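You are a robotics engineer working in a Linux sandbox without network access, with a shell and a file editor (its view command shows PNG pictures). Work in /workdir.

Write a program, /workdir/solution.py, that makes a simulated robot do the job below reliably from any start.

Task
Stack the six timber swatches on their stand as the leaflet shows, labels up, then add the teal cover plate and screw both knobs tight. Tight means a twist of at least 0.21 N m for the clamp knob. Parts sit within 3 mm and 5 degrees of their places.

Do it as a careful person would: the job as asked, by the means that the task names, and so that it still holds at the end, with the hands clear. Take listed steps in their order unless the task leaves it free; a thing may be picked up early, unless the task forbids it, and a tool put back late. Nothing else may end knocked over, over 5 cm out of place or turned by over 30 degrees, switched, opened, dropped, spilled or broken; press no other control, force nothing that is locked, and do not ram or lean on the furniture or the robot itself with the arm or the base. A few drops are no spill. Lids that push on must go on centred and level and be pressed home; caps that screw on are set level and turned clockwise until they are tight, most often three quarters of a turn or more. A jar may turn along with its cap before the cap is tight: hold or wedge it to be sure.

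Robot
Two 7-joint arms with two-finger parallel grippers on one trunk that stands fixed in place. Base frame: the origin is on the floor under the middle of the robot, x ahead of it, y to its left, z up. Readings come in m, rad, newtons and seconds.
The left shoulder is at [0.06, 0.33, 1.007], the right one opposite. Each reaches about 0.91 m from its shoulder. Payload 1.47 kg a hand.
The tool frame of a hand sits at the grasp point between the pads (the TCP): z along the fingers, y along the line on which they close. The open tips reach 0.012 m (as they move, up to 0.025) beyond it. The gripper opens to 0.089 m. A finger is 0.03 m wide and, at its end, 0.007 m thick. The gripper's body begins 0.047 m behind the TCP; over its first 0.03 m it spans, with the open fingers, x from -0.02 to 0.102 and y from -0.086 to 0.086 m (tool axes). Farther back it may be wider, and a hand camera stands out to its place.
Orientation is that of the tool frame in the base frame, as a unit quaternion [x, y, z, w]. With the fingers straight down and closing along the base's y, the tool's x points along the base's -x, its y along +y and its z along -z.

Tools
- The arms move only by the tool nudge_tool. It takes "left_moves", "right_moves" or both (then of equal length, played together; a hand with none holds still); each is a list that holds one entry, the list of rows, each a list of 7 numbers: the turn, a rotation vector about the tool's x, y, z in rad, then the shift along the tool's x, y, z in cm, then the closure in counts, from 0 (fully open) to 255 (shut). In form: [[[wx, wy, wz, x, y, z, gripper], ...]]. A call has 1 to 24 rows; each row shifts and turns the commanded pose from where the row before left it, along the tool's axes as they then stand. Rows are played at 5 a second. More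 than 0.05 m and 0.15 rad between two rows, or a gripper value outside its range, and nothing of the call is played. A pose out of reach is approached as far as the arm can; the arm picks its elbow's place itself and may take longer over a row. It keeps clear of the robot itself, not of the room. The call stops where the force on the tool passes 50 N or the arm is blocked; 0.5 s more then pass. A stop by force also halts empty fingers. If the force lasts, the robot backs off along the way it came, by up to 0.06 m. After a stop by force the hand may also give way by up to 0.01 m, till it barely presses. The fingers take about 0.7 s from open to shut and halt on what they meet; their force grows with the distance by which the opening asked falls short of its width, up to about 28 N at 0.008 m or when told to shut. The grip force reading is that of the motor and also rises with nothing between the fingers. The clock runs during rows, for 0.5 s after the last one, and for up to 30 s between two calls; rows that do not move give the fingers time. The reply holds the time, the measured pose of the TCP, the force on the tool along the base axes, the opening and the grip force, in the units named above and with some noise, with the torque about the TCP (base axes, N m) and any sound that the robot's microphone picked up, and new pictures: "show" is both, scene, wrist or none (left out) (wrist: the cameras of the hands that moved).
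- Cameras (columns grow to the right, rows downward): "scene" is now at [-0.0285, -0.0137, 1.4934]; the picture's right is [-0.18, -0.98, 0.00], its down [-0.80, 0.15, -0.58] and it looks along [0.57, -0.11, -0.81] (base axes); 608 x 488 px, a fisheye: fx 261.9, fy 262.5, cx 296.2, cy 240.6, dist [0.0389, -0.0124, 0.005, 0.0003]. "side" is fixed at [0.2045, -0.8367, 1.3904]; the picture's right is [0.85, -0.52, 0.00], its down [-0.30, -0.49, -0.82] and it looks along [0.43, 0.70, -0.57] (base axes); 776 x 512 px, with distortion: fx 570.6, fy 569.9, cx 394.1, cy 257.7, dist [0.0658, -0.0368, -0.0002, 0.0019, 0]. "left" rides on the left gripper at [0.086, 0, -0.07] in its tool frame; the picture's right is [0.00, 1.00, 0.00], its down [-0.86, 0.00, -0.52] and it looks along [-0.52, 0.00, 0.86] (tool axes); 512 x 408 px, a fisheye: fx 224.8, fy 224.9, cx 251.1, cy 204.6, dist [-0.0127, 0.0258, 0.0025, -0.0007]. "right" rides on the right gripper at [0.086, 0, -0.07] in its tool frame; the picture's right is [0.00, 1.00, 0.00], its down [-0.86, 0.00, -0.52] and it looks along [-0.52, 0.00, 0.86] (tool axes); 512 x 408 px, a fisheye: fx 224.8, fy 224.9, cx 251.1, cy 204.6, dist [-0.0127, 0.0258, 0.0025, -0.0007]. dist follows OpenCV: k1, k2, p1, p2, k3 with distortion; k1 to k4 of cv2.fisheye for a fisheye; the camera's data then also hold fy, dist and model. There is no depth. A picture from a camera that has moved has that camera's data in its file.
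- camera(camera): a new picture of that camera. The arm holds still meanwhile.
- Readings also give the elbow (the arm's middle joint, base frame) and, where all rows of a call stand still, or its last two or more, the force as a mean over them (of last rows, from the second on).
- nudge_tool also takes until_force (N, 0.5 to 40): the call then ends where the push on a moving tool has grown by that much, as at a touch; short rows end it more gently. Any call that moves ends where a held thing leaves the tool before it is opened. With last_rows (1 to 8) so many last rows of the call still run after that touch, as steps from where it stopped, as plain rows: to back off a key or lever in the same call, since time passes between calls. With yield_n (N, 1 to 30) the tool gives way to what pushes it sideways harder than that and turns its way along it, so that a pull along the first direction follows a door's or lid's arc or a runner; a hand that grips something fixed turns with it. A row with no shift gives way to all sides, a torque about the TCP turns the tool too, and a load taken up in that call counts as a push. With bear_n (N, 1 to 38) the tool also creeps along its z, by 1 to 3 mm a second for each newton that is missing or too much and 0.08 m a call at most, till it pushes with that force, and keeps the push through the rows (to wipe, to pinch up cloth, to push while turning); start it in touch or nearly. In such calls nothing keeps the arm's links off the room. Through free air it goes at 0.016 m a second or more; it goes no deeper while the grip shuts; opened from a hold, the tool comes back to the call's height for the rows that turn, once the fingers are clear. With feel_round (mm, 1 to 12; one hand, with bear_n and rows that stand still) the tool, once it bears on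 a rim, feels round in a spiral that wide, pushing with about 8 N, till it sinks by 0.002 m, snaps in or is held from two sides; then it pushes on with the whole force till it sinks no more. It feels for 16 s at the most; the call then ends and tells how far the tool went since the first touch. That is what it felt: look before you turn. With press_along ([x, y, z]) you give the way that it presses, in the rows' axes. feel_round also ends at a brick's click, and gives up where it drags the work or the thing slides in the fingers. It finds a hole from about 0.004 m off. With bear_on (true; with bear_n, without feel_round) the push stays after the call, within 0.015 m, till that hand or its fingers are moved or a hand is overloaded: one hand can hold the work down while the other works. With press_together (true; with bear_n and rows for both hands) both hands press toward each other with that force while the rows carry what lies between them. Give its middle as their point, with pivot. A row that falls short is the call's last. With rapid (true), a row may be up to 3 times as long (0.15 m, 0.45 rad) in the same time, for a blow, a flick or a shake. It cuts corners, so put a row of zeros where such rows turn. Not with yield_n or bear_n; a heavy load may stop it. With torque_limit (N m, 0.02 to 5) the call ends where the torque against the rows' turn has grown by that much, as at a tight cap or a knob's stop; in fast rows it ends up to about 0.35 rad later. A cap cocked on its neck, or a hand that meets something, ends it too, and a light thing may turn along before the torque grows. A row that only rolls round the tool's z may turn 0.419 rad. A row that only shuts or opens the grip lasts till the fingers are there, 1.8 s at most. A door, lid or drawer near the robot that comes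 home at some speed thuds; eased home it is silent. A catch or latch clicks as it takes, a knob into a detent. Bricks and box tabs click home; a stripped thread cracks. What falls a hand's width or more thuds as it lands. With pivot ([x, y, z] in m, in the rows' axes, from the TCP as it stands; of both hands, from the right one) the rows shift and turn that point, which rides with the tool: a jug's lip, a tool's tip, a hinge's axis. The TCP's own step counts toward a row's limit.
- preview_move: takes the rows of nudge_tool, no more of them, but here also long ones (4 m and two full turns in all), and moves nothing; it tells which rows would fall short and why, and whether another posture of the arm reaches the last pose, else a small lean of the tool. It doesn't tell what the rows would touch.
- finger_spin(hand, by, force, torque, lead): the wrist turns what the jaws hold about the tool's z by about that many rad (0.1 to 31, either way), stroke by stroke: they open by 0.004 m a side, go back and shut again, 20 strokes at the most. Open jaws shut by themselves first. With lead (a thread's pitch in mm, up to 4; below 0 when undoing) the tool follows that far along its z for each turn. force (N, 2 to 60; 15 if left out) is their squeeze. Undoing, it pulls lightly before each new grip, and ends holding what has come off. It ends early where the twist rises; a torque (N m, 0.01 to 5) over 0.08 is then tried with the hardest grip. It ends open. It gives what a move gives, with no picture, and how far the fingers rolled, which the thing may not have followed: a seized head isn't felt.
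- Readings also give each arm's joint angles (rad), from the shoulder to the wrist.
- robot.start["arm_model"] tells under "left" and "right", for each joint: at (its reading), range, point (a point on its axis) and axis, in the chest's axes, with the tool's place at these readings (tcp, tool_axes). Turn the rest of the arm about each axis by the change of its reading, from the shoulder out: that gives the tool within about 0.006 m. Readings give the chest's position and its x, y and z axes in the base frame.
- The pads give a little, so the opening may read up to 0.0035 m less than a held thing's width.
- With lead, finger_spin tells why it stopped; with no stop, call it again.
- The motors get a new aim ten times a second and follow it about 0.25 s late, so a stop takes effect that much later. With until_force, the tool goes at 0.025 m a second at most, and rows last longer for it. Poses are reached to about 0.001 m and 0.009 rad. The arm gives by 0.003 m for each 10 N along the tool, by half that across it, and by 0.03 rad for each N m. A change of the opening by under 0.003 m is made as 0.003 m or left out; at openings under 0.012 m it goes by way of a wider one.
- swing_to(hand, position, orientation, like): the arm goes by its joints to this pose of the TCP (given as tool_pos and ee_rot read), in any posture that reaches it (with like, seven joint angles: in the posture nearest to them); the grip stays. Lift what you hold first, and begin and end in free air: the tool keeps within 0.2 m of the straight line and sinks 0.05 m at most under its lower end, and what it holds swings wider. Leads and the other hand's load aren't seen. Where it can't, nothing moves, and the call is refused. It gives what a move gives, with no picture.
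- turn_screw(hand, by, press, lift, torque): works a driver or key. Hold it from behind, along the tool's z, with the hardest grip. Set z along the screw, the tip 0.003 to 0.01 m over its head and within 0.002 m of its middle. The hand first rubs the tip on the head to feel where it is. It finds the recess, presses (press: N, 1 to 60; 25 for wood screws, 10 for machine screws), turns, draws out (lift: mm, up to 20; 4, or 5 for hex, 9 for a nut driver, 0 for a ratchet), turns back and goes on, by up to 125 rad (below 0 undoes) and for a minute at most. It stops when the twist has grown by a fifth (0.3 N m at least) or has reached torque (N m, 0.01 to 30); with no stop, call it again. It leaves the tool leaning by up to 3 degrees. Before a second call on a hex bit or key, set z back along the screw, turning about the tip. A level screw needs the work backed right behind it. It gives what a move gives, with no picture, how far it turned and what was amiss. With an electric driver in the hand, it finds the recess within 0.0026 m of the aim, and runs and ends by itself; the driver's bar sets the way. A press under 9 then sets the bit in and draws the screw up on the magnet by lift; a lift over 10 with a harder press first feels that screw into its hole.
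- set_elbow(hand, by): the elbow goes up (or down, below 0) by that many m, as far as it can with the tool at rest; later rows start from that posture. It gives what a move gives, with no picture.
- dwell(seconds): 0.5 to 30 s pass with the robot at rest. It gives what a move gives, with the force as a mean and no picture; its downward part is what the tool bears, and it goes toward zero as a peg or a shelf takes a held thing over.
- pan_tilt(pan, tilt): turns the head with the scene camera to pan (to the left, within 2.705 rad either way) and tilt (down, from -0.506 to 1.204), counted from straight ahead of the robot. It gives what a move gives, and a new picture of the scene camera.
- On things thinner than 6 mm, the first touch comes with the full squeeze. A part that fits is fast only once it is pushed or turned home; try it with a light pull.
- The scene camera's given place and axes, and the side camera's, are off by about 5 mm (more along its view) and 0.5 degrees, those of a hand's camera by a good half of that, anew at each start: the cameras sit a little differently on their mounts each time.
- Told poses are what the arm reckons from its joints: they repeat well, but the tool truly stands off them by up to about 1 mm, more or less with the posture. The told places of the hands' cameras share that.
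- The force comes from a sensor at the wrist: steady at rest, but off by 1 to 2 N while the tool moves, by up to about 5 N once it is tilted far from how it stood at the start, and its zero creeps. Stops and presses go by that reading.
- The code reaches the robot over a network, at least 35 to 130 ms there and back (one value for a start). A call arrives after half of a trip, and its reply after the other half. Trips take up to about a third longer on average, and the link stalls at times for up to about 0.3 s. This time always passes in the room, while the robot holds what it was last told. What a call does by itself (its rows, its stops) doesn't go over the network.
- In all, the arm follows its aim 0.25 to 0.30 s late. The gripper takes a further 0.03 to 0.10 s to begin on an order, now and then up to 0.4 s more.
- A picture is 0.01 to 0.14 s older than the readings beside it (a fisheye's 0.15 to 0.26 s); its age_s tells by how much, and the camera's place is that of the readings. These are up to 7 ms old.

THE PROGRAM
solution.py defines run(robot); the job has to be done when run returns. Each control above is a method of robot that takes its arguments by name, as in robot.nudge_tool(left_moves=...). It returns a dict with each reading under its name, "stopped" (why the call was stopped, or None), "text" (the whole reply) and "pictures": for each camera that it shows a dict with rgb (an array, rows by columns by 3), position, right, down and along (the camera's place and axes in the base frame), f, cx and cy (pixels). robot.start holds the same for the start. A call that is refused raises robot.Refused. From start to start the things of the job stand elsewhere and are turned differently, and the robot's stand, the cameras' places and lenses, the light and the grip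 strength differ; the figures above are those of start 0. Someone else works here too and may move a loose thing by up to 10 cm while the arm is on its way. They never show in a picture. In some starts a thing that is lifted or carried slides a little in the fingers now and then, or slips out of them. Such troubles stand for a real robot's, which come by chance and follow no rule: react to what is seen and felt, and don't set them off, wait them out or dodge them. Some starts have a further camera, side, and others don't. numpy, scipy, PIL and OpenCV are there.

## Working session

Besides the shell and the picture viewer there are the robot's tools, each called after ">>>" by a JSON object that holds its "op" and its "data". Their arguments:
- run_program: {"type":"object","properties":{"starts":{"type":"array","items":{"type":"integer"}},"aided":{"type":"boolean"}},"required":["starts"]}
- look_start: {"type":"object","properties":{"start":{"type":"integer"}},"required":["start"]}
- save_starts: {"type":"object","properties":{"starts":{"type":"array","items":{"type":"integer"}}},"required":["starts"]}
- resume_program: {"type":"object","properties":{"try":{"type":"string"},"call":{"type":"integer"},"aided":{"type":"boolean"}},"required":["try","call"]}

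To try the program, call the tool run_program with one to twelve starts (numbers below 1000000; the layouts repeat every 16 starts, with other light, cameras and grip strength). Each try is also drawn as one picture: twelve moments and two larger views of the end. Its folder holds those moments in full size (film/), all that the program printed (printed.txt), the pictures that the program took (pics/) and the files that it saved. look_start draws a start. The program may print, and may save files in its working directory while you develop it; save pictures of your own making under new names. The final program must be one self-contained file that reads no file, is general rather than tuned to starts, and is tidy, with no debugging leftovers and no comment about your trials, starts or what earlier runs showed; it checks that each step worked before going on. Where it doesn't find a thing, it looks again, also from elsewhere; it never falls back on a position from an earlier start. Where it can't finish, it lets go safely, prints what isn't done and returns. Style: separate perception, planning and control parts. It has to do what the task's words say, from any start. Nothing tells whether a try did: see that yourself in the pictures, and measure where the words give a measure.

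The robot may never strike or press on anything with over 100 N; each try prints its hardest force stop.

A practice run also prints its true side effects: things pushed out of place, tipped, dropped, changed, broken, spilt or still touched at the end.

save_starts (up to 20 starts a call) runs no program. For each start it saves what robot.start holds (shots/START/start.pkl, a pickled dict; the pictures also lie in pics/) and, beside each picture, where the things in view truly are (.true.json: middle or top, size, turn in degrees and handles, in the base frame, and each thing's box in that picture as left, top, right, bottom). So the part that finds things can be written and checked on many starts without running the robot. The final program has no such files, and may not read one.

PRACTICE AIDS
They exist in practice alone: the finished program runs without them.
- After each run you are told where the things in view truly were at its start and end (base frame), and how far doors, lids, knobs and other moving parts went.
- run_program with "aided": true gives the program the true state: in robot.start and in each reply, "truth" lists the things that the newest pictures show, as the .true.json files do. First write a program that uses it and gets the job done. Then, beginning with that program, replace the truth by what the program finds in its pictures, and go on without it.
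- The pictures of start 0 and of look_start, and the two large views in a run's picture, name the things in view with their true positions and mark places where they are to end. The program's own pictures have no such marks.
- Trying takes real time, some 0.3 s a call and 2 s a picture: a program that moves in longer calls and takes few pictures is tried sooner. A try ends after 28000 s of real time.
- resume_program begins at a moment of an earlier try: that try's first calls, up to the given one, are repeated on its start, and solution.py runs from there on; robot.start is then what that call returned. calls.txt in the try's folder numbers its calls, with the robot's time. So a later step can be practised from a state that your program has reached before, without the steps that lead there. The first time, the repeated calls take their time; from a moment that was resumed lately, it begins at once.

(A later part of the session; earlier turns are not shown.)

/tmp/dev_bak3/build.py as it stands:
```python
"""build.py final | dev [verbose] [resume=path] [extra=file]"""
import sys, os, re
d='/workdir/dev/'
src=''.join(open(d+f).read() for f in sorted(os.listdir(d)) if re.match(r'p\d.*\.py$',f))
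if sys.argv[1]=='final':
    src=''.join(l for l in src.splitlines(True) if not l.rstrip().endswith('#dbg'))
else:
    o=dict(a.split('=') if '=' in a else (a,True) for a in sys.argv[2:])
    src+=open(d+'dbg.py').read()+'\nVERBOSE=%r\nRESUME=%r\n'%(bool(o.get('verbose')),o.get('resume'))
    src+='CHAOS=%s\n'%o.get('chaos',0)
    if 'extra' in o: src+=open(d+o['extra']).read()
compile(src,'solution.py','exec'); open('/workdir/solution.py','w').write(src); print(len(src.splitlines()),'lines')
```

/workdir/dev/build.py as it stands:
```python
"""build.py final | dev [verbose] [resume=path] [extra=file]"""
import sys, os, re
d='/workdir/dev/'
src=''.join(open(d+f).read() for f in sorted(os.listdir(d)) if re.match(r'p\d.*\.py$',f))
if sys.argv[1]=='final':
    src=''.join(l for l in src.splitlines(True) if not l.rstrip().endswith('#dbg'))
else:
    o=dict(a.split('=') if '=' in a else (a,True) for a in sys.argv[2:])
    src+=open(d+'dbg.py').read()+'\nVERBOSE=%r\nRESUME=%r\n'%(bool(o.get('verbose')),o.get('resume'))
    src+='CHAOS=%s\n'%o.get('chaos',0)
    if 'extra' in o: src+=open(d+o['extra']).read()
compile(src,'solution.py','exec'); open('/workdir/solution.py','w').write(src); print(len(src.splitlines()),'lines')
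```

```bash
cd /workdir/dev; python build.py final; awk 'length>120' ../solution.py | head; grep -n -i "dbg\|truth\|note(\|pickle\|open(" ../solution.py | head; sed -n 1,330p ../solution.py
```

```text
2055 lines
"""Stacks six timber swatches and a cover plate on their stand and screws both knobs tight.

The leaflet's order is longest swatch first, with the labelled ends stepping back like a stair.
The studs lie beyond the reach of an upright hand, so the stand is drawn closer, the stack is
built by the right hand (the left one passes parts over), and the stand is pushed back again.

Sections: geometry, perception, planning, control, the job.
"""
from collections import Counter
from dataclasses import dataclass, replace
from functools import cached_property
from itertools import product

import cv2
import numpy as np
from scipy.spatial.transform import Rotation

# ======================================================================================
# Geometry. Metres and radians; poses are 4x4 matrices in the base frame. A part's frame
# sits in the middle of its top face, z up, x towards its label end.
# ======================================================================================

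UP = np.array([0.0, 0.0, 1.0])
BENCH_HEIGHT = 0.74            # usual bench height; the seed for the measured one
FARTHEST = 0.86                # the hands get at nothing that lies farther ahead
HOLE_INSET, HOLE_PITCH, HOLE_RADIUS = 0.022, 0.056, 0.0047
STUD_X = (-0.090, -0.034)      # along the stand
STUD_RADIUS, STUD_HEIGHT = 0.0039, 0.093
THREAD_PITCH = 0.00125
BOSS_RADIUS = 0.0085           # of the brass insert that a knob stands on
FULL_GAP = 0.0888


def wrap(angle, period=2 * np.pi):
    return (angle + period / 2) % period - period / 2


def unit(v):
    return v / (np.linalg.norm(v, axis=-1, keepdims=True) + 1e-12)


def rigid(shift=(0, 0, 0), turn=(0, 0, 0)):
    """A pose from a position and a rotation vector, or many poses from arrays of them."""
    pose = np.tile(np.eye(4), (*np.broadcast_shapes(np.shape(shift), np.shape(turn))[:-1], 1, 1))
    pose[..., :3, :3] = Rotation.from_rotvec(turn).as_matrix()
    pose[..., :3, 3] = shift
    return pose


def level(position, yaw):
    return rigid(position, (0, 0, yaw))


def hand_pose(position, yaw, lean=0.0):
    """Fingers down, camera towards `yaw`; `lean` swings the fingertips towards the camera side."""
    return level(position, yaw) @ rigid(turn=(np.pi, 0, 0)) @ rigid(turn=(0, lean, 0))


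def shifted(pose, offset):
    return rigid(offset) @ pose


def apply(pose, points):
    return np.asarray(points) @ pose[:3, :3].T + pose[:3, 3]


def carried(poses, points):
    """Points as they lie at each of the poses: shape (..., points, 3)."""
    return points @ np.swapaxes(poses[..., :3, :3], -1, -2) + poses[..., None, :3, 3]


def inverse(pose):
    return np.linalg.inv(pose)


def yaw_of(pose):
    return np.arctan2(pose[1, 0], pose[0, 0])


def tilt_of(poses):
    """The angle between z and straight up."""
    return np.arccos(np.clip(poses[..., 2, 2], -1, 1))


def turn_between(a, b):
    return Rotation.from_matrix(a[:3, :3].T @ b[:3, :3]).as_rotvec()


def distance(a, b):
    """Distance between two poses over the bench."""
    return np.linalg.norm(a[:2, 3] - b[:2, 3])


def rectangle(x0, x1, y0, y1):
    return np.array([[x0, y0], [x1, y0], [x1, y1], [x0, y1]])


def polygon(radius, corners, phase=0.0):
    angles = phase + 2 * np.pi * np.arange(corners) / corners
    return radius * np.stack([np.cos(angles), np.sin(angles)], 1)


def depth_inside(outline, points):
    """How far points lie inside a convex, anticlockwise outline."""
    inward = unit(np.roll(outline, -1, 0) - outline)[:, ::-1] * (-1, 1)
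    return (points[..., :2] @ inward.T - (outline * inward).sum(1)).min(-1)


def trace(outline, spacing):
    """Points along a closed outline, clear of its corners, with their tangents and side numbers."""
    points, tangents, sides = [], [], []
    for side, (a, b) in enumerate(zip(outline, np.roll(outline, -1, 0))):
        count = max(1, int(np.linalg.norm(b - a) / spacing))
        for share in (np.arange(count) + 1) / (count + 1):
            points.append([*(a + share * (b - a)), 0.0])
            tangents.append([*unit(b - a), 0.0])
            sides.append(side)
    return np.array(points), np.array(tangents), np.array(sides)


def tip_reach(gap):
    """How far the fingertips stand out beyond the TCP; they swing on links as the jaws move."""
    return np.sqrt(0.055 ** 2 - ((gap - 0.018) / 2) ** 2) - 0.0297


@dataclass(eq=False)
class Shape:
    """An upright prism with holes, a printed mark and studs on its top face."""
    kind: str
    length: float
    width: float
    height: float
    symmetry: float                # smallest turn that maps it onto itself
    outline: np.ndarray
    holes: tuple = ()
    hole_radius: float = HOLE_RADIUS
    mark: np.ndarray = None
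    studs: tuple = ()
    undercut: float = 0.0          # the flanks end this far above the foot

    @property
    def foot(self):
        """The point of the underside in the midst of the holes."""
        return np.array([np.mean(self.holes), 0.0, -self.height])

    @property
    def middle(self):
        return -self.height / 2 * UP

    def turned(self, pose, turn):
        """The pose after a turn about the part's middle, given in its own axes."""
        return pose @ rigid(self.middle, turn) @ rigid(-self.middle)

    @cached_property
    def turns(self):
        """The turns that leave it looking the same."""
        return rigid(turn=np.arange(0, 2 * np.pi - 0.01, self.symmetry)[:, None] * UP)

    @cached_property
    def rims(self):
        """Points around the top and the foot."""
        rim = np.vstack([trace(self.outline, 0.02)[0], np.pad(self.outline, ((0, 0), (0, 1)))])
        return np.vstack([rim, rim - self.height * UP])


def board(kind, length, height, symmetry, mark=None):
    first = HOLE_INSET - length / 2
    return Shape(kind, length, 0.05, height, symmetry, rectangle(-length / 2, length / 2, -0.025, 0.025),
                 holes=(first, first + HOLE_PITCH), mark=mark)


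def swatch(length):
    return board("swatch", length, 0.012, 2 * np.pi, rectangle(length / 2 - 0.016, length / 2 - 0.003, -0.019, 0.019))


KNOB = Shape("knob", 0.0285, 0.0285, 0.0167, np.pi / 4, polygon(0.0153, 8, np.pi / 8),
             holes=(0.0,), hole_radius=0.0043, undercut=0.0045)
SHAPES = {
    "stand": Shape("stand", 0.25, 0.10, 0.013, 2 * np.pi, rectangle(-0.125, 0.125, -0.05, 0.05),
                   mark=rectangle(-0.0555, 0.0555, -0.046, -0.0294), studs=STUD_X, undercut=0.003),
    "ipe": swatch(0.22), "teak": swatch(0.20), "cedar": swatch(0.18),
    "oak": swatch(0.16), "larch": swatch(0.14), "pine": swatch(0.12),
    "cover": board("cover", 0.10, 0.008, np.pi),
    "first knob": KNOB, "second knob": KNOB,
}
LAYERS = ("ipe", "teak", "cedar", "oak", "larch", "pine", "cover")
KNOBS = ("first knob", "second knob")


def seat(name):
    """Where a part belongs, in the stand's frame."""
    if name in KNOBS:
        return rigid((STUD_X[KNOBS.index(name)], 0, seat("cover")[2, 3] + KNOB.height))
    top = sum(SHAPES[layer].height for layer in LAYERS[:LAYERS.index(name) + 1])
    return rigid((STUD_X[0] - SHAPES[name].holes[0], 0, top))


# ======================================================================================
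# Perception
# ======================================================================================

GAMMA = 2.2


def ramp(x, zero, one):
    return np.clip((x - zero) / (one - zero), 0, 1)


def sample(image, pixels, method=cv2.INTER_LINEAR):
    """Values of an image at pixel positions of shape (rows, columns, 2)."""
    return cv2.remap(image, np.ascontiguousarray(pixels, np.float32), None, method, borderMode=cv2.BORDER_REPLICATE)


def solid(shape, pose):
    """A part as a box that can hide things: pose, lower corner, upper corner."""
    half = np.array([shape.length / 2, shape.width / 2, 0.0]) + 0.002
    return pose, -half - shape.height * UP, half


class View:
    """One picture of a hand camera. `mount` is the hand's shared correction of the camera's told place."""

    def __init__(self, picture, tool, gap, mount):
        self.rgb = picture["rgb"].astype(np.float32)
        self.light = (self.rgb / 255) ** GAMMA     # the lens blurs light, so edges are located in linear light
        self.focal = np.array([picture["f"], picture["fy"]])
        self.centre = np.array([picture["cx"], picture["cy"]])
        self.dist = np.asarray(picture["dist"])
        self.told = np.eye(4)
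        self.told[:3] = np.column_stack([picture[k] for k in ("right", "down", "along", "position")])
        self.tool, self.gap, self.mount = tool, gap, mount
        smooth = cv2.GaussianBlur(self.rgb, (0, 0), 0.9)
        scale = 8 * (smooth.mean(2, keepdims=True) + 30)
        dx, dy = cv2.Sobel(smooth, -1, 1, 0) / scale, cv2.Sobel(smooth, -1, 0, 1) / scale
        self.tensor = np.stack([(dx * dx).mean(2), (dx * dy).mean(2), (dy * dy).mean(2)], -1)

    @property
    def camera(self):
        return self.told @ rigid(self.mount[:3], self.mount[3:])

    def range_to(self, pose):
        return np.linalg.norm(self.camera[:3, 3] - pose[:3, 3])

    def bend(self, angles):
        return angles * np.polyval([*self.dist[::-1], 1.0], angles ** 2)

    def project(self, points, camera=None):
        camera = self.camera if camera is None else camera
        local = (points - camera[:3, 3]) @ camera[:3, :3]
        radial = np.linalg.norm(local[..., :2], axis=-1) + 1e-12
        bent = self.bend(np.arctan2(radial, local[..., 2]))
        return self.centre + self.focal * local[..., :2] * (bent / radial)[..., None]

    def on_plane(self, height):
        """Where the ray of each pixel meets a level plane."""
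        flat = (np.moveaxis(np.indices(self.rgb.shape[:2])[::-1], 0, -1) - self.centre) / self.focal
        angles = np.linspace(0, 1.4, 100)
        angle = np.interp(np.linalg.norm(flat, axis=-1), self.bend(angles), angles)[..., None]
        rays = np.concatenate([unit(flat) * np.sin(angle), np.cos(angle)], -1) @ self.camera[:3, :3].T
        return self.camera[:3, 3] + rays * (height - self.camera[2, 3]) / np.minimum(rays[..., 2:], -1e-3)

    def hand_solids(self):
        half, tip = self.gap / 2, tip_reach(self.gap)
        solids = [(self.tool, np.array([-0.03, -0.06, -0.07]), np.array([0.031, 0.06, -0.047]))]
        finger = np.array([[-0.018, half - 0.002, tip - 0.06], [0.018, half + 0.014, tip + 0.002]])
        links = np.array([[-0.02, min(half, 0.02) - 0.004, -0.07], [0.02, half + 0.035, tip - 0.038]])
        for pose in (self.tool, self.tool @ rigid(turn=(0, 0, np.pi))):
            solids += [(pose, *finger), (pose, *links)]
        return solids

    def sees(self, points, solids=()):
        """Which points lie in the picture, hidden neither by the hand nor by the given boxes."""
        pixels = self.project(points)
        size = np.array(self.rgb.shape[1::-1])
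        seen = np.all((pixels > 5) & (pixels < size - 6), axis=-1)
        seen &= np.linalg.norm((pixels - self.centre) / self.focal, axis=-1) < 1.08
        return seen & ~self.hidden(points, [*self.hand_solids(), *solids])

    def hidden(self, points, solids):
        """Which points lie behind any of the boxes."""
        hidden = np.zeros(points.shape[:-1], bool)
        for pose, low, high in solids:
            back = inverse(pose)
            eye = apply(back, self.camera[:3, 3])
            ray = apply(back, points) - eye + 1e-12
            a, b = (low - eye) / ray, (high - eye) / ray
            enter, leave = np.minimum(a, b).max(-1), np.maximum(a, b).min(-1)
            hidden |= (enter < leave) & (enter < 1) & (leave > 0)
        return hidden

    def contrast(self, pixels, normals):
        """Relative change of colour per pixel across the given directions."""
        t = sample(self.tensor, pixels)
        nx, ny = normals[..., 0], normals[..., 1]
        return np.sqrt(np.maximum(t[..., 0] * nx * nx + 2 * t[..., 1] * nx * ny + t[..., 2] * ny * ny, 0))

    def edge_offsets(self, pixels, normals, span):
        """Sub-pixel offset along each normal to the edge within `span` pixels, and that edge's contrast."""
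        steps = np.arange(-span - 3, span + 3.01, 0.5)
        line = pixels[:, None] + steps[None, :, None] * normals[:, None]
        along = normals[:, None, ::-1] * (1, -1)
        profile = sum(sample(self.light, line + k * along, cv2.INTER_CUBIC) for k in (-1, 0, 1)) / 3
        taps = np.arange(-5, 6) * 0.5
        kernel = taps * np.exp(-0.5 * (taps / 0.7) ** 2)
        slope = cv2.filter2D(profile, -1, kernel[None] / (kernel @ taps))[:, 5:-5]
        strength = np.sqrt((slope ** 2).mean(2))
        before, here, after = strength[:, :-2], strength[:, 1:-1], strength[:, 2:]
        offsets = steps[6:-6]
        peaks = np.where((here >= before) & (here > after), here * np.exp(-0.5 * (offsets / span) ** 2), 0)
        best = (np.arange(len(pixels)), peaks.argmax(1))
        fine = 0.25 * (after[best] - before[best]) / np.maximum(2 * here[best] - before[best] - after[best], 1e-9)
        mean = np.maximum(profile.mean((1, 2)), 1e-4)
        contrast = (peaks[best] > 0) * here[best] / (GAMMA * mean * (1 + 30 / (255 * mean ** (1 / GAMMA))))
        return offsets[best[1]] + np.clip(fine, -0.25, 0.25), contrast


# ---- Edge models and their fit to pictures ----

@dataclass
class Edges:
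    """Points on those edges of a part that one view shows, in the part's frame."""
    view: View
    points: np.ndarray
    normals: np.ndarray            # in the picture
    feature: np.ndarray
    found: np.ndarray = None       # pixels where the picture has the edge
    weight: np.ndarray = None

    def pixels(self, pose, camera=None):
        return self.view.project(apply(pose, self.points), camera)
```

```bash
cd /workdir; sed -n 331,700p solution.py
```

```text
    def measure(self, pose, span):
        pixels = self.pixels(pose)
        offsets, contrast = self.view.edge_offsets(pixels, self.normals, span)
        self.found = pixels + offsets[:, None] * self.normals
        self.weight = ramp(contrast, 0.012, 0.06)

    def misses(self, pose, camera=None):
        return ((self.pixels(pose, camera) - self.found) * self.normals).sum(1)


def visible_edges(shape, pose, view, solids=()):
    """The edges to expect in a view; seen from below, a part shows its mirror image without the mark."""
    eye = apply(inverse(pose), view.camera[:3, 3])
    if eye[2] < shape.middle[2]:
        mirror = rigid(2 * shape.middle, (np.pi, 0, 0))
        edges = visible_edges(replace(shape, kind="underside", mark=None), pose @ mirror, view, solids)
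        return replace(edges, points=apply(mirror, edges.points))

    def normals_at(points, tangents):
        step = view.project(apply(pose, points + 1e-4 * tangents)) - view.project(apply(pose, points))
        return unit(step[:, ::-1] * (1, -1))

    top, tangents, sides = trace(shape.outline, 0.003 if shape.kind == "knob" else 0.005)
    foot = top - (shape.height - shape.undercut) * UP
    names = np.array(["side"] * 8 if len(shape.outline) == 8 else ["side", "label end", "side", "hole end"])[sides]
    facing = ((eye - top) * np.cross(tangents, UP)).sum(1) > 0

    def pixels_from_top(points):
        apart = view.project(apply(pose, points)) - view.project(apply(pose, top))
        return np.abs((apart * normals_at(top, tangents)).sum(1))

    # Two edges that lie close in the picture blur into each other, so neither is used.
    flank = pixels_from_top(foot)
    use_top, use_foot = ~facing | (flank > 3.5) | (flank < 0.6), facing & (flank > 3.5)
    if shape.kind == "swatch":
        use_top &= (names != "label end") | (pixels_from_top(top - (shape.length / 2 - shape.mark[1, 0], 0, 0)) > 4.5)
    groups = [(top[use_top], tangents[use_top], names[use_top]), (foot[use_foot], tangents[use_foot], names[use_foot])]
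    face_on = unit(eye)[2] > 0.25
    for x in shape.holes if face_on else ():
        rim = polygon(1.0, 16)
        points = np.column_stack([shape.hole_radius * rim + (x, 0), np.zeros(16)])
        groups.append((points, np.column_stack([-rim[:, 1], rim[:, 0], np.zeros(16)]), np.full(16, "hole")))
    if shape.mark is not None and face_on:
        points, tangents, _ = trace(shape.mark, 0.005)
        inner = (np.abs(points[:, 0]) < shape.length / 2 - 0.005) & (np.abs(points[:, 1]) < shape.width / 2 - 0.005)
        groups.append((points[inner], tangents[inner], np.full(inner.sum(), "mark")))
    for x in shape.studs:
        axis = np.array([[x, 0, z] for z in np.arange(0.01, STUD_HEIGHT - 0.004, 0.006)])
        if np.linalg.norm(eye[:2] - axis[0, :2]) > 0.04:
            across = STUD_RADIUS * unit(np.cross(eye - axis[0], UP))
            for sign in (1, -1):
                groups.append((axis + sign * across, np.tile(UP, (len(axis), 1)), np.full(len(axis), "stud")))
    points, tangents, names = (np.concatenate(column) for column in zip(*groups))
    seen = view.sees(apply(pose, points), solids)
    return Edges(view, points[seen], normals_at(points, tangents)[seen], names[seen])


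def robust_step(residuals, count, weights, spread, offset):
    """One Gauss-Newton step on edge misses in pixels, with a Gaussian prior of the given spread."""
    base = residuals(np.zeros(count))
    jacobian = np.stack([(residuals(1e-5 * axis) - base) / 1e-5 for axis in np.eye(count)], 1)
    step = np.zeros(count)
    for softness in (6.0, 2.0, 0.8, 0.4, 0.4):
        w = weights / (1 + ((base + jacobian @ step) / softness) ** 2) / 0.5 ** 2
        system = jacobian.T @ (jacobian * w[:, None]) + np.diag(spread ** -2.0)
        step = -np.linalg.solve(system, jacobian.T @ (w * base) + offset / spread ** 2)
    return step


@dataclass
class Fit:
    pose: np.ndarray
    shown: dict                    # per feature: how many of its points the views show
    matched: dict                  # and how many of these lie on an edge in the picture

    def support(self, *features):
        features = features or self.shown
        return sum(self.matched.get(f, 0) for f in features) / max(sum(self.shown.get(f, 0) for f in features), 1)

    def count(self, *features):
        return sum(self.shown.get(f, 0) for f in features or self.shown)

    def merit(self, *features):
        return (self.support(*features) - 0.5) * self.count(*features)


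# How far a part may be from its guess: shift along and turn about its own x, y, z.
LYING = np.array([0.01, 0.01, 0.0003, 0.001, 0.001, 0.1])
FALLEN = np.array([0.01, 0.01, 0.01, 0.1, 0.1, 0.1])
HELD = np.array([0.01, 0.001, 0.003, 0.004, 0.05, 0.01])


def search_pose(edge_sets, pose, ranges):
    """The pose on a grid about the guess whose edges meet most contrast. `ranges`: axis -> half width."""
    axes = list(ranges)
    rates = [[(e.pixels(pose @ rigid(*np.split(1e-4 * np.eye(6)[axis], 2))) - e.pixels(pose)) / 1e-4 for axis in axes]
             for e in edge_sets]
    ticks = []
    for i, axis in enumerate(axes):
        speed = max(np.percentile(np.linalg.norm(rate[i], axis=1), 80) for rate in rates)
        ticks.append(np.linspace(-1, 1, 2 * int(np.clip(ranges[axis] * speed / 1.3, 1, 12)) + 1) * ranges[axis])
    grid = np.stack(np.meshgrid(*ticks), -1).reshape(-1, len(axes))
    score = 0
    for edges, rate in zip(edge_sets, rates):
        pixels = edges.pixels(pose) + np.tensordot(grid, np.array(rate), 1)
        score = score + np.tanh(edges.view.contrast(pixels, edges.normals) / 0.08).sum(1)
    step = np.zeros(6)
    step[axes] = grid[score.argmax()]
    return pose @ rigid(step[:3], step[3:])


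def fit_shape(shape, guess, views, spread=LYING, search=None, solids=()):
    """Fits a part's edges to the pictures, starting from a guessed pose."""
    def edges_at(pose):
        return [e for e in (visible_edges(shape, pose, view, solids) for view in views) if len(e.points) >= 6]

    pose, edge_sets = guess, edges_at(guess)
    if search and edge_sets:
        pose = search_pose(edge_sets, pose, search)
    for span in (2.5, 2.0, 1.5):
        edge_sets = edges_at(pose)
        if not edge_sets:
            return Fit(guess, {}, {})
        for edges in edge_sets:
            edges.measure(pose, span)
        offset = np.concatenate([(inverse(guess) @ pose)[:3, 3], turn_between(guess, pose)])
        step = robust_step(lambda d: np.concatenate([e.misses(pose @ rigid(d[:3], d[3:])) for e in edge_sets]),
                           6, np.concatenate([e.weight for e in edge_sets]), spread, offset)
        pose = pose @ rigid(step[:3], step[3:])
    features = np.concatenate([e.feature for e in edge_sets])
    matched = np.concatenate([(np.abs(e.misses(pose)) < 0.9) * np.minimum(2 * e.weight, 1) for e in edge_sets])
    return Fit(pose, {f: (features == f).sum() for f in set(features)},
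               {f: matched[features == f].sum() for f in set(features)})


def calibrate(views, poses, bench, bench_spread):
    """Adjusts a hand camera's mount, the bench height and the parts' places until all views agree.

    Updates the views' mount and `poses` in place and returns the bench height.
    """
    mount, names, seed = views[0].mount, list(poses), bench
    jitter = np.zeros((len(views), 3))     # each told hand position is a little off
    spread = np.concatenate([[0.003] * 3, [0.006] * 3, [bench_spread], [0.01, 0.01, 0.1] * len(names),
                             np.full(jitter.size, 0.0003)])

    def unpack(step):
        moves, wobble = np.split(step[7:], [3 * len(names)])
        placed = {name: level((*poses[name][:2, 3] + (dx, dy), bench + step[6] + SHAPES[name].height),
                              yaw_of(poses[name]) + turn)
                  for name, (dx, dy, turn) in zip(names, moves.reshape(-1, 3))}
        return mount + step[:6], placed, jitter + wobble.reshape(-1, 3)

    def residuals(step):
        new_mount, placed, wobble = unpack(step)
        cameras = [shifted(view.told @ rigid(new_mount[:3], new_mount[3:]), w) for view, w in zip(views, wobble)]
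        return np.concatenate([edges.misses(placed[name], cameras[i]) for i, name, edges in matches])

    for search in ({0: 0.009, 1: 0.009, 5: 0.04}, {0: 0.003, 1: 0.003, 5: 0.02}):
        matches = []
        for i, view in enumerate(views):
            for name in names:
                fit = fit_shape(SHAPES[name], poses[name], [view], LYING * (1, 1, 8, 1, 1, 1), search)
                if fit.count() >= 30 and fit.support() > 0.7:
                    edges = visible_edges(SHAPES[name], fit.pose, view)
                    edges.measure(fit.pose, 1.5)
                    matches.append((i, name, edges))
        if not matches:
            break
        weights = np.concatenate([edges.weight for _, _, edges in matches]) / 4
        for _ in range(2):
            offset = np.concatenate([mount, [bench - seed], np.zeros(3 * len(names)), jitter.ravel()])
            step = robust_step(residuals, len(spread), weights, spread, offset)
            mount[:], placed, jitter = unpack(step)
            poses.update(placed)
            bench += step[6]
    return bench


# ---- Finding parts by their colours ----

def materials(colours, seen):
    """How much colours look like each material. They are taken relative to the pale blue bench top,
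    which cancels the colour cast."""
    red, green, blue = np.moveaxis(np.log(colours + 6), -1, 0)
    blueness, greenness = blue - red, green - (red + blue) / 2
    bright = seen & (blue > np.percentile(blue[seen], 50))
    top = bright & (blueness >= np.percentile(blueness[bright], 60))
    blueness, greenness, lightness = (x - np.median(x[top]) for x in (blueness, greenness, green))
    teal = ramp(greenness, 0.025, 0.06) * ramp(blueness, -0.3, -0.2)
    wood = ramp(blueness, -0.3, -0.42)
    grey = ramp(blueness, -0.08, -0.14) * (1 - wood) * (1 - teal) * ramp(lightness, 0.1, 0.0)
    black = ramp(lightness, -0.95, -1.15) * (1 - wood)
    return {"bench": ramp(blueness, -0.14, -0.08) * (1 - teal) * ramp(lightness, -1.2, -0.8), "swatch": wood,
            "cover": teal, "stand": grey, "knob": np.maximum(grey * ramp(lightness, -0.1, -0.3), black), "black": black}


class BenchPlan:
    """Views merged into a plan from above that tells for each cell how much it looks like each material."""
    CELL = 0.003

    def __init__(self, views, height):
        self.cells = np.stack(np.meshgrid(np.arange(0.38, 0.98, self.CELL), np.arange(-0.85, 0.65, self.CELL), [height],
                                          indexing="ij"), -1)[:, :, 0]
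        looks, weights = [], []
        for view in views:
            seen = view.sees(self.cells)
            looks.append(materials(sample(cv2.GaussianBlur(view.rgb, (0, 0), 0.8), view.project(self.cells)), seen))
            weights.append(seen * unit(view.camera[:3, 3] - self.cells)[..., 2] ** 6)
        self.share = {material: (sum(w * look[material] for w, look in zip(weights, looks)) / (sum(weights) + 1e-6))
                      .astype(np.float32) for material in looks[0]}

    def bench_outline(self):
        """Corners of the bench top, anticlockwise. The parts and glare may cut its colour into several pieces."""
        mask = cv2.morphologyEx((self.share["bench"] > 0.6).astype(np.uint8), cv2.MORPH_OPEN, np.ones((5, 5), np.uint8))
        _, labels, stats, _ = cv2.connectedComponentsWithStats(mask)
        areas = stats[1:, cv2.CC_STAT_AREA]
        top = self.cells[np.isin(labels, 1 + np.flatnonzero(areas > 0.05 * areas.max()))]
        return cv2.convexHull(top[:, :2].astype(np.float32))[:, 0].astype(float)

    def candidates(self, shape, outline, taken, count):
        """Likely poses of a shape on the bench top, best first, away from the parts in `taken`."""
        material = self.share[shape.kind].copy()
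        for other, pose in taken:
            local = np.abs(apply(inverse(pose), self.cells))
            material[(local[..., 0] < other.length / 2 + 0.003) & (local[..., 1] < other.width / 2 + 0.003)] = 0
        reach = int(np.hypot(shape.length, shape.width) / 2 / self.CELL) + 5
        offsets = np.moveaxis(np.mgrid[-reach:reach + 1, -reach:reach + 1], 0, -1) * self.CELL
        yaws = np.arange(0, min(shape.symmetry, np.pi), np.radians(15 if shape.kind == "knob" else 5))
        responses = []
        for yaw in yaws:
            beyond = np.abs(offsets @ level((0, 0, 0), yaw)[:2, :2]) - (shape.length / 2, shape.width / 2)
            inside, rim = beyond.max(-1) < 0, (beyond.max(-1) > 0.003) & (beyond.max(-1) < 0.012)
            ends = rim & (beyond[..., 1] < 0)
            kernel = inside / inside.sum() - 0.5 * rim / rim.sum() - 0.3 * ends / ends.sum()
            responses.append(cv2.filter2D(material, -1, kernel, borderType=cv2.BORDER_CONSTANT))
        best, best_yaw = np.max(responses, 0) * on_worktop(outline, self.cells), yaws[np.argmax(responses, 0)]
        for _ in range(count):
            cell = np.unravel_index(best.argmax(), best.shape)
            if best[cell] < 0.25:
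                return
            yield self.cells[cell][:2], best_yaw[cell]
            best[np.linalg.norm(self.cells - self.cells[cell], axis=-1) < 0.03] = 0


def on_worktop(outline, points):
    """Which points are over the part of the bench that the hands can get at."""
    return (depth_inside(outline, points) > 0) & (points[..., 0] < FARTHEST)


# ---- Finding a fallen part in any pose ----

def prism_surface(outline, top, bottom, spacing):
    """Points on a prism, and their normals scaled by the area that each stands for."""
    rim, tangents, _ = trace(outline, spacing)
    girth = np.linalg.norm(outline - np.roll(outline, 1, 0), axis=1).sum()
    reach = int(outline.max() / spacing)
    cells = np.mgrid[-reach:reach + 1, -reach:reach + 1, 0:1].reshape(3, -1).T * spacing
    cells = cells[depth_inside(outline, cells) > spacing / 3]
    face = np.vstack([cells, rim])
    areas = np.repeat([spacing ** 2, girth / len(rim) * spacing / 2], [len(cells), len(rim)])[:, None]
    flank = np.cross(tangents, UP) * girth / len(rim) * (top - bottom) / 2
    return (np.vstack([face + top * UP, face + bottom * UP, rim + top * UP, rim + bottom * UP]),
            np.vstack([areas * UP, -areas * UP, flank, flank]))


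def surface(shape):
    """A part's surface as points, scaled normals and whether each point is of brass."""
    if shape.kind != "knob":
        points, normals = prism_surface(shape.outline, 0.0, -shape.height, 0.0125)
        return points, normals, np.zeros(len(points), bool)
    slimmer = 0.91 * shape.outline     # blur thins dark things
    body = prism_surface(slimmer, -0.001, shape.undercut - shape.height + 0.001, 0.0045)
    boss = prism_surface(polygon(BOSS_RADIUS - 0.001, 10), shape.undercut - shape.height, 0.001 - shape.height, 0.0045)
    boss[1][:, 2] -= 0.7 * np.linalg.norm(boss[1][:, :2], axis=1)     # the body hides the boss from above
    points, normals = (np.vstack(pair) for pair in zip(body, boss))
    brass, radius = np.arange(len(points)) >= len(body[0]), np.linalg.norm(points[:, :2], axis=1)
    shown = np.where(brass, normals[:, 2] < 0, (normals[:, 2] >= 0) | (radius > BOSS_RADIUS)) & (radius > 0.003)
    return points[shown], normals[shown], brass[shown]


class Silhouettes:
    """For each pixel of some views: does it speak for a part being there (1), against it (-1), or neither?

    `explained` gives, for each material, the boxes of the known things that have its colour.
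    """

    def __init__(self, shape, views, bench, outline, explained):
        self.shape, self.views, self.bench, self.outline = shape, views, bench, outline
        self.points, self.normals, self.brass = surface(shape)
        self.evidence = [self.read(view, explained) for view in views]

    def read(self, view, explained):
        """Evidence for the part's own colour and for brass, which has the colour of wood."""
        ground = view.on_plane(self.bench)
        seen = view.sees(ground)
        share = materials(cv2.GaussianBlur(view.rgb, (0, 0), 0.6), seen)
        counts = {kind: (depth_inside(self.outline, ground) > 0) & ~view.hidden(ground, explained[kind])
                  for kind in (self.shape.kind, "swatch")}
        if self.shape.kind == "knob":      # on the grey plate, only black counts
            counts["knob"] &= (share["black"] > 0.5) | ~view.hidden(ground, explained["stand"])
        layers = [np.minimum(2 * share[kind] - 1, counts[kind]) * seen for kind in (self.shape.kind, "swatch")]
        return np.stack(layers, -1).astype(np.float32)

    def votes(self, poses):
        """The evidence at each point of the part in each view, and the share of the pictures that it stands for."""
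        points, normals = carried(poses, self.points), self.normals @ np.swapaxes(poses[:, :3, :3], 1, 2)
        votes, weights = [], []
        for view, evidence in zip(self.views, self.evidence):
            sight = view.camera[:3, 3] - points
            values = sample(evidence, view.project(points))
            votes.append(np.where(self.brass, values[..., 1], values[..., 0]))
            weights.append(np.maximum((sight * normals).sum(-1), 0) / np.linalg.norm(sight, axis=-1) ** 3)
        return np.hstack(votes), np.hstack(weights)

    def agreement(self, pose):
        votes, weights = self.votes(pose[None])
        return np.average(votes, weights=weights)

    def likely_places(self, count):
        """The places over the bench where the views agree best on the part's colour."""
        step = self.shape.width / 5
        places = np.mgrid[0.4:FARTHEST:step, -0.75:0.55:step, self.bench + 0.007:self.bench + 0.11:step]
        places = np.moveaxis(places, 0, -1).reshape(-1, places.shape[-1], 3)
        places = places[on_worktop(self.outline, places[:, 0])]
        colour = sum(sample(cv2.GaussianBlur(evidence.max(-1) if self.brass.any() else evidence[..., 0], (0, 0), 3),
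                            view.project(places)) for view, evidence in zip(self.views, self.evidence))
        return places.reshape(-1, 3)[np.argsort(-colour.ravel())[:count]]

    def search(self):
        """The pose with most evidence, bred from random ones. A knob always rests on one of its faces."""
        shape, random, count = self.shape, np.random.default_rng(0), 1200
        square = rigid(turn=Rotation.create_group("O").as_rotvec())
        places = random.choice(self.likely_places(120), 3 * count)
        poses = rigid(places, random.uniform(0, 2 * np.pi, (3 * count, 1)) * UP)
        poses, centring = poses @ random.choice(square, 3 * count), rigid(-shape.middle)
        for scale in np.geomspace(1, 0.04, 30):
            gaps = carried(poses @ centring, shape.rims)[..., 2].min(1) - self.bench
            poses[:, 2, 3] -= np.where(gaps < 0.005, gaps, 0)
            poses = poses[carried(poses @ centring, shape.rims)[..., 2].max(1) < self.bench + 0.15]
            votes, weights = self.votes(poses @ centring)
            best = poses[np.argsort(-(votes * weights).sum(1))[:count // 12]]
            parents = random.choice(best, count)
            shifts, turns = random.normal(size=(2, count, 3)) * scale * shape.width / 5
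            turns /= np.array([shape.width, shape.length, shape.length]) / 2
            children = parents @ rigid(shifts, turns[:, :1] * parents[:, 2, :3] if shape.kind == "knob" else turns)
            children[::6] = children[::6] @ random.choice(square, count // 6)
            poses = np.vstack([best, children])
        pose = best[0] @ centring
        return shape.turned(pose, (np.pi, 0, 0)) if pose[2, 2] < 0 and shape.kind != "knob" else pose


def fit_fallen(shape, guess, views, solids):
    """Fits the edges of a board that may lie either way round and either way up."""
    def refined(pose):
        for search in ({2: 0.005, 3: 0.15, 4: 0.05}, {0: 0.004, 1: 0.003, 2: 0.003}):
            fit = fit_shape(replace(shape, kind="blank", mark=None), pose, views, FALLEN, search, solids)
            pose = fit.pose
        return fit

    guesses = [guess, shape.turned(guess, (-wrap(np.arctan2(guess[2, 1], guess[2, 2]), np.pi / 2), 0, 0))]
    for _ in range(2):
        fits = [refined(shape.turned(pose, end * UP)) for pose in guesses for end in (0, np.pi)]
        guesses = [max(fits, key=Fit.merit).pose]
    faces = [fit_shape(shape, shape.turned(guesses[0], (side, 0, 0)), views, FALLEN, None, solids)
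             for side in (0, np.pi)]
    return max(faces, key=lambda fit: fit.merit("mark"))


# ---- Telling whether a fit shows the part ----
```

```bash
cd /workdir; sed -n 701,1060p solution.py
```

```text
ENDS = ("label end", "hole end")
LENGTHWISE = ("hole", "mark", *ENDS)       # the features that pin a board down along its length
WELL_SHOWN = {"knob": 24, "cover": 50, "swatch": 50, "stand": 100}     # edge points in a good view of a part


def shows_label(shape, pose, view):
    """Whether a swatch is white on its label and brown before and beside it; this pins down its length."""
    def blueness(xs, ys):
        points = apply(pose, [[[x, y, 0.0] for y in ys] for x in xs])
        colour = sample(view.rgb, view.project(points)).mean(1) + 6
        return np.log(colour[:, 2] / colour[:, 0])[view.sees(points).all(1)]

    start, across = shape.mark[0, 0], (-0.016, -0.012, -0.008, 0.008, 0.012, 0.016)
    wood = blueness(np.arange(start - 0.006, -shape.length / 2 + 0.006, -0.004), across)
    label, rim = (blueness(start + np.array([0.004, 0.0065, 0.009]), ys) for ys in (across, (-0.022, 0.022)))
    if len(wood) < 6 or not len(label) or not len(rim):
        return False
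    brown = np.median(wood)
    step = label.mean() - brown
    return step > 0.15 and max(wood.max(), rim.mean()) - brown < 0.65 * step


def is_convincing(shape, fit, view):
    """Whether a fit shows this very part, face up: its outline, its holes or studs and, on a swatch, its length."""
    if fit.count() < 20 or fit.support() < 0.65:
        return False
    if shape.kind == "stand":
        return fit.count("stud", "mark") >= 8 and fit.support("stud", "mark") > 0.55
    if shape.kind == "knob":
        return fit.count("side") >= 8 and fit.support("side") > 0.7 and fit.support("hole") > 0.5
    if fit.count("hole") < 24 or fit.support("hole") < 0.68:
        return False
    return shape.kind == "cover" or (fit.count("mark") >= 5 and fit.support("mark") > 0.5
                                     and shows_label(shape, fit.pose, view))


def is_plausible(shape, fit):
    """A milder test, for a known part that the fingers hide or shade."""
    return fit.support() > 0.45 if shape.kind == "knob" else min(fit.support(), fit.support(*LENGTHWISE)) > 0.55


def fit_held(shape, guess, view):
    """Fits a part between the jaws, where it can only have slid or pivoted along the pads."""
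    turn = max(shape.turns, key=lambda turn: abs((guess @ turn)[:3, 1] @ view.tool[:3, 1]))
    near, wide = (fit_shape(shape, guess @ turn, [view], HELD, {0: along, 2: 0.004, 4: pitch})
                  for along, pitch in ((0.006, 0.06), (0.016, 0.2)))
    fit = wide if wide.support() > near.support() + 0.05 else near
    held = inverse(view.tool) @ fit.pose
    x, y = unit(held[:3, 0] * (1, 0, 1)), np.sign(held[1, 1]) * np.array([0, 1, 0])
    held[:3] = np.column_stack([x, y, np.cross(x, y), held[:3, 3] * (1, 0, 1)])
    return replace(fit, pose=view.tool @ held @ inverse(turn))


# ---- The scene ----

class Scene:
    """What is known of the bench: the poses of the stand and the loose parts, and what is on the studs."""

    def __init__(self):
        self.bench = BENCH_HEIGHT
        self.outline = None
        self.poses = {}
        self.fallen = set()            # those among them that do not simply lie face up on the bench
        self.stacked = []
        self.last_seen = {}            # of the parts that have gone missing

    def missing(self):
        return [name for name in SHAPES if name not in self.poses and name not in self.stacked]

    def next_part(self):
        return next((name for name in LAYERS + KNOBS if name not in self.stacked), None)

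    def possible_tops(self):
        """The top layer of the stack, and the next one too if nobody knows where that is."""
        stacked = [layer for layer in LAYERS if layer in self.stacked]
        return stacked[-1:] + [layer for layer in LAYERS[len(stacked):][:1] if layer not in self.poses]

    def uppermost_fallen(self):
        return max(sorted(self.fallen), key=lambda name: apply(self.poses[name], SHAPES[name].middle)[2])

    def take(self, name):
        """Strikes a part off the bench and returns its pose, if that was known."""
        self.fallen.discard(name)
        return self.poses.pop(name, None)

    def lose(self, name, guess=None):
        known = self.take(name)
        self.last_seen[name] = known if guess is None else guess
        if name in self.stacked:
            self.stacked.remove(name)

    def lying(self, name, pose):
        """The pose flat on the bench that is nearest to the given one."""
        return level((*pose[:2, 3], self.bench + SHAPES[name].height), yaw_of(pose))

    def place_of(self, name):
        return self.poses["stand"] @ seat(name)

    def on_studs(self, name, pose):
        """Whether the part whose turn it is has the studs through its holes, at any height."""
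        if name != self.next_part() or "stand" not in self.poses or tilt_of(pose) > 0.25:
            return False
        shape = SHAPES[name]
        holes = apply(inverse(self.poses["stand"]) @ pose, [shape.middle + (x, 0, 0) for x in shape.holes])
        return all(np.hypot(np.abs(x - np.array(STUD_X)).min(), y) < 0.003 and z < STUD_HEIGHT for x, y, z in holes)

    def solids(self, but=(), stand=None):
        """Boxes of everything that lies about or is stacked."""
        poses, stand = dict(self.poses), self.poses.get("stand") if stand is None else stand
        if stand is not None:
            poses.update({name: stand @ seat(name) for name in self.stacked})
        return [solid(SHAPES[name], pose) for name, pose in poses.items() if name not in but]

    def studs(self):
        """A box round both studs, if it is known where they are."""
        low, high = np.array([STUD_X[0] - 0.005, -0.005, 0]), np.array([STUD_X[1] + 0.005, 0.005, STUD_HEIGHT])
        return [(self.poses["stand"], low, high)] if "stand" in self.poses else []

    # -- Parts that lie flat --

    def refit(self, name, view, guess, reach=0.008, hidden=()):
        """Fits a part that lies on the bench, after a coarse search within `reach` of the guess."""
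        solids = [*self.solids((name,), guess if name == "stand" else None), *hidden]
        search = {0: reach, 1: reach, 5: 0.4 if name in KNOBS else 0.06} if reach else None
        return fit_shape(SHAPES[name], self.lying(name, guess), [view], LYING * (1, 1, 2, 1, 1, 1), search, solids)

    def shows(self, name, fit, view):
        """Whether a fit shows this very part; a stack hides what tells the stand's ends apart, and does so itself."""
        if name == "stand" and fit.count() >= 40 and fit.support() > 0.7 and \
                any(self.shows_seated(top, view, fit.pose) for top in self.possible_tops()):
            return True
        if name == "stand" and self.stacked:
            return False
        return is_convincing(SHAPES[name], fit, view) and not (name in LAYERS and self.is_propped_up(name, fit, view))

    def is_propped_up(self, name, fit, view):
        """Whether a board fits clearly better when it is allowed to tilt or to lie higher."""
        if fit.support() > 0.92:
            return False
        free = fit_shape(SHAPES[name], fit.pose, [view], FALLEN, None, self.solids((name,)))
        raised = tilt_of(free.pose) > 0.05 or (free.pose - fit.pose)[2, 3] > 0.004
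        return raised and free.support() > fit.support() + 0.08

    def confirm(self, name, view):
        """Measures a part anew; false where the view does not show it near its known place."""
        if name in self.fallen:
            pose, middle = self.borne_out(name, self.poses[name], [view]), SHAPES[name].middle
            return pose is not None and pose[:3, 2] @ self.poses[name][:3, 2] > 0.9 and \
                np.linalg.norm(apply(pose, middle) - apply(self.poses[name], middle)) < 0.006
        fit = self.refit(name, view, self.poses[name])
        if not self.shows(name, fit, view):
            return False
        self.poses[name] = fit.pose
        return True

    def track_stand(self, views):
        """Follows a small shift of the stand by its outline alone, whatever may be on it."""
        if (stand := self.poses.get("stand")) is None:
            return
        fits = [self.refit("stand", view, stand, 0.012) for view in views if view.range_to(stand) < 0.3]
        fits = [fit for fit in fits if fit.count("side") >= 50 and fit.count(*ENDS) >= 12 and
                min(fit.support("side"), fit.support(*ENDS)) > 0.8]
        if fits:
            self.poses["stand"] = max(fits, key=Fit.merit).pose

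    def is_still_there(self, name, view):
        """Whether a view from just above a part shows it where it was."""
        if name in self.fallen:
            return True
        fit = self.refit(name, view, self.poses[name], 0.004)
        return is_plausible(SHAPES[name], fit) and distance(fit.pose, self.poses[name]) < 0.004

    def forget_moved(self, view):
        """Drops the parts whose known places the view shows well, but without them."""
        for name, pose in list(self.poses.items()):
            if name not in self.fallen and view.range_to(pose) < 0.35:
                fit = max((self.refit(name, view, pose, reach) for reach in (0.0, 0.004)), key=Fit.support)
                if fit.count() >= WELL_SHOWN[SHAPES[name].kind] and fit.support() < 0.5:
                    self.lose(name)

    def find_missing(self, views, but=None):
        """Searches the views for missing parts that lie flat and enters them; true if there are any."""
        plan, missing = BenchPlan(views, self.bench + 0.011), self.missing()
        if self.outline is None:
            self.outline = plan.bench_outline()
        for name in (name for name in missing if name != but):
            shape = SHAPES[name]
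            taken = [(SHAPES[other], pose) for other, pose in self.poses.items()]
            fits = [self.convincing_fit(name, views, level((*place, self.bench + shape.height), yaw + end))
                    for place, yaw in plan.candidates(shape, self.outline, taken, 4)
                    for end in ((0, np.pi) if shape.symmetry > np.pi else (0,))]
            if any(fits):
                self.poses[name] = max(filter(None, fits), key=Fit.support).pose
        return self.missing() != missing

    def convincing_fit(self, name, views, guess):
        """The fit from the nearest view that gives a convincing one."""
        for view in sorted(views, key=lambda view: view.range_to(guess))[:2]:
            fit = self.refit(name, view, guess, 0.015)
            if self.shows(name, fit, view):
                return fit
        return None

    # -- Parts on the studs --

    def fit_stacked(self, name, view, stand, hidden=()):
        """Fits a part on the studs, which leave it free only in height and, if it is a knob, in its turn."""
        search = {2: 0.008, 5: 0.4} if name in KNOBS else {0: 0.002, 1: 0.002}
        spread = np.array([0.0007, 0.0007, 0.004, 0.003, 0.003, 0.5 if name in KNOBS else 0.02])
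        solids = [*self.solids((name,), stand), *hidden]
        return fit_shape(SHAPES[name], stand @ seat(name), [view], spread, search, solids)

    def shows_seated(self, name, view, stand, hidden=(), play=0.004):
        """Whether the view shows a layer within `play` of its place on a stand at this pose.

        Dark wood hardly stands out from the plate, so faint sides will do where the label and the ends are clear.
        """
        fit = self.fit_stacked(name, view, stand, hidden)
        off = inverse(stand @ seat(name)) @ fit.pose
        clear_ends = fit.count("mark", *ENDS) >= 10 and fit.support("mark", *ENDS) > 0.75
        return fit.count("side") >= 8 and fit.support("side", "mark", *ENDS) > (0.5 if clear_ends else 0.7) and \
            np.abs(off[:3, 3]).max() < play and tilt_of(off) < 0.04

    def knob_on_stud(self, name, view):
        """The pose of a knob that the view shows on its stud, or None."""
        fit, place = self.fit_stacked(name, view, self.poses["stand"]), self.place_of(name)
        shown = fit.count("side") >= 20 and fit.support("side") > 0.55 and fit.support("hole") > 0.55
        there = distance(fit.pose, place) < 0.003 and fit.pose[2, 3] > place[2, 3] - 0.003
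        return fit.pose if shown and there else None

    def stand_has_moved(self, view, hidden):
        """Whether a view from beside the stand fails to show it, or the top of its stack, in the known place."""
        stand, layers = self.poses["stand"], [layer for layer in self.stacked if layer in LAYERS]
        if layers:
            return not self.shows_seated(layers[-1], view, stand, hidden)
        fit = self.refit("stand", view, stand, 0.004, hidden)
        return fit.support() < 0.65 or distance(stand, fit.pose) > 0.003

    # -- Parts that have fallen --

    def silhouettes(self, name, views):
        """What the views say of a part, once all else that is known is taken into account."""
        explained = {kind: self.solids([name, *(other for other in SHAPES if SHAPES[other].kind != kind)])
                     for kind in ("stand", "swatch", "cover", "knob")}
        explained["knob"] += self.studs()
        if "stand" in self.poses:
            mark = np.pad(SHAPES["stand"].mark, ((0, 0), (0, 1)))
            explained["cover"].append((self.poses["stand"], mark.min(0) - 0.002, mark.max(0) + 0.002))
        return Silhouettes(SHAPES[name], views, self.bench, self.outline, explained)

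    def borne_out(self, name, guess, views):
        """The pose of a fallen part near the guess, if the views bear one out."""
        if name in KNOBS:
            rims = apply(guess, KNOB.rims)
            rests = min(rims[:, 2].min() - self.bench, clearance(rims, self.solids((name,)))) < 0.005
            return guess if rests and self.silhouettes(name, views).agreement(guess) > 0.25 else None
        fit = fit_fallen(SHAPES[name], guess, views, self.solids((name,)))
        shown = fit.support() > 0.75 and fit.count(*LENGTHWISE) >= 15 and fit.support(*LENGTHWISE) > 0.65
        return fit.pose if shown else None

    def find_on_studs(self, name, views):
        """The pose of the part whose turn it is, if it has slid down the studs or hangs on them."""
        if name != self.next_part() or "stand" not in self.poses:
            return None
        if name in KNOBS:
            return next((pose for view in views if (pose := self.knob_on_stud(name, view)) is not None), None)
        heights = np.arange(0, STUD_HEIGHT + 0.006 - seat(name)[2, 3], 0.01)
        fits = [fit_shape(SHAPES[name], shifted(self.place_of(name), height * UP), views, FALLEN, {2: 0.006, 4: 0.15},
                          self.solids()) for height in heights]
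        best = max(fits, key=Fit.support)
        whole = best.support() > 0.65 and best.support("mark", "label end") > 0.7
        return best.pose if whole and self.on_studs(name, best.pose) else None

    def find_fallen(self, name, views):
        """Searches the views for a part in any pose. Enters it where they show it closely; else notes where to look."""
        pose = self.find_on_studs(name, views)
        if pose is not None and (name in KNOBS or (pose - self.place_of(name))[2, 3] < 0.0025):
            self.stacked.append(name)
            return True
        if pose is None:
            guess = self.last_seen[name] = self.silhouettes(name, views).search()
            close = [view for view in views if view.range_to(guess) < 0.29]
            pose = self.borne_out(name, guess, close) if len(close) >= 2 else None
        if pose is not None:
            self.poses[name] = pose
            self.fallen.add(name)
        return pose is not None


# ======================================================================================
# Planning
# ======================================================================================

SHOULDERS = {"left": np.array([0.06, 0.33, 1.007]), "right": np.array([0.06, -0.33, 1.007])}
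ARM_LENGTH, WRIST_OFFSET, HAND_LENGTH = 0.649, 0.076, 0.247
SPARE_REACH = 0.012            # stretch that every planned pose leaves to the arm
MAX_ROLL = 2.5                 # of the hand, either way from pointing its camera away from the shoulder
LEANS = np.radians([0, 12, 24, 36])
FINGER_HALF_WIDTH = 0.015
FINGER_LIFT = 0.0010           # of the shut fingertips over the foot of what they hold
JAW_PLAY = 0.014               # how much wider than a part the jaws open around it
NARROW_PLAY = 0.008            # and where something else lies close beside it
HOVER = 0.08                   # height over a grip from which the hand looks at the part


def spare_reach(side, tools):
    """How much stretch the arm has left at tool poses of shape (..., 4, 4)."""
    wrist = tools[..., :3, 3] - HAND_LENGTH * tools[..., :3, 2] - SHOULDERS[side]
    along = (wrist * tools[..., :3, 2]).sum(-1)
    across = np.sqrt((wrist ** 2).sum(-1) - along ** 2)
    return ARM_LENGTH - np.hypot(along, across - WRIST_OFFSET)


def heading(side, tools):
    """Direction from the shoulder to the tool."""
    return np.arctan2(tools[..., 1, 3] - SHOULDERS[side][1], tools[..., 0, 3] - SHOULDERS[side][0])


def roll(side, tools):
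    """The hand's turn from pointing its camera away from the shoulder; the last joint follows it."""
    return wrap(np.arctan2(tools[..., 0, 1], -tools[..., 1, 1]) - heading(side, tools))


def reachable(side, tools):
    """Whether the arm reaches these poses and the hovering places above them; a hand that leans far rolls little."""
    spare = np.minimum(spare_reach(side, tools), spare_reach(side, shifted(tools, HOVER * UP)))
    return (spare > SPARE_REACH) & (np.abs(roll(side, tools)) < np.where(tools[..., 2, 2] < -0.75, MAX_ROLL, 1.0))


def plain_posture(side, tool):
    """About the joint angles with which an arm is at a pose with its elbow straight up."""
    sign = 1 if side == "right" else -1
    return np.array([sign * heading(side, tool), 0.0, 0.0, 1.9, 0.0, 1.3, -sign * roll(side, tool)])


def above(tool, height):
    """The place from which a grip is approached: as nearly over it as the plane of the pads allows."""
    return shifted(tool, height * unit(UP - tool[2, 1] * tool[:3, 1]))


def path(side, start, end, step, start_roll=None):
    """Evenly spaced tool poses on the straight way to `end`; the hand never rolls across its joint's stop."""
    start_roll = roll(side, start) if start_roll is None else start_roll
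    swing = heading(side, end) + roll(side, end) - heading(side, start) - start_roll
    rest = turn_between(level((0, 0, 0), swing) @ start, end)
    shift = end[:3, 3] - start[:3, 3]
    count = max(1, int(np.ceil(max(np.linalg.norm(shift) / step, (abs(swing) + np.linalg.norm(rest)) / 0.14))))
    turned = shifted(start, -start[:3, 3])
    return np.array([level(start[:3, 3] + share * shift, share * swing) @ turned @ rigid(turn=share * rest)
                     for share in np.arange(1, count + 1) / count])


def looks_at(pose):
    """Hands and tool poses from which a place on the bench is seen closely from three sides."""
    place = np.array([*pose[:2, 3], BENCH_HEIGHT + 0.16])
    side = "right" if place[1] < 0.08 else "left"
    looks = []
    for turn in (0.0, 1.3, -1.3):
        yaw = heading(side, pose) + turn
```

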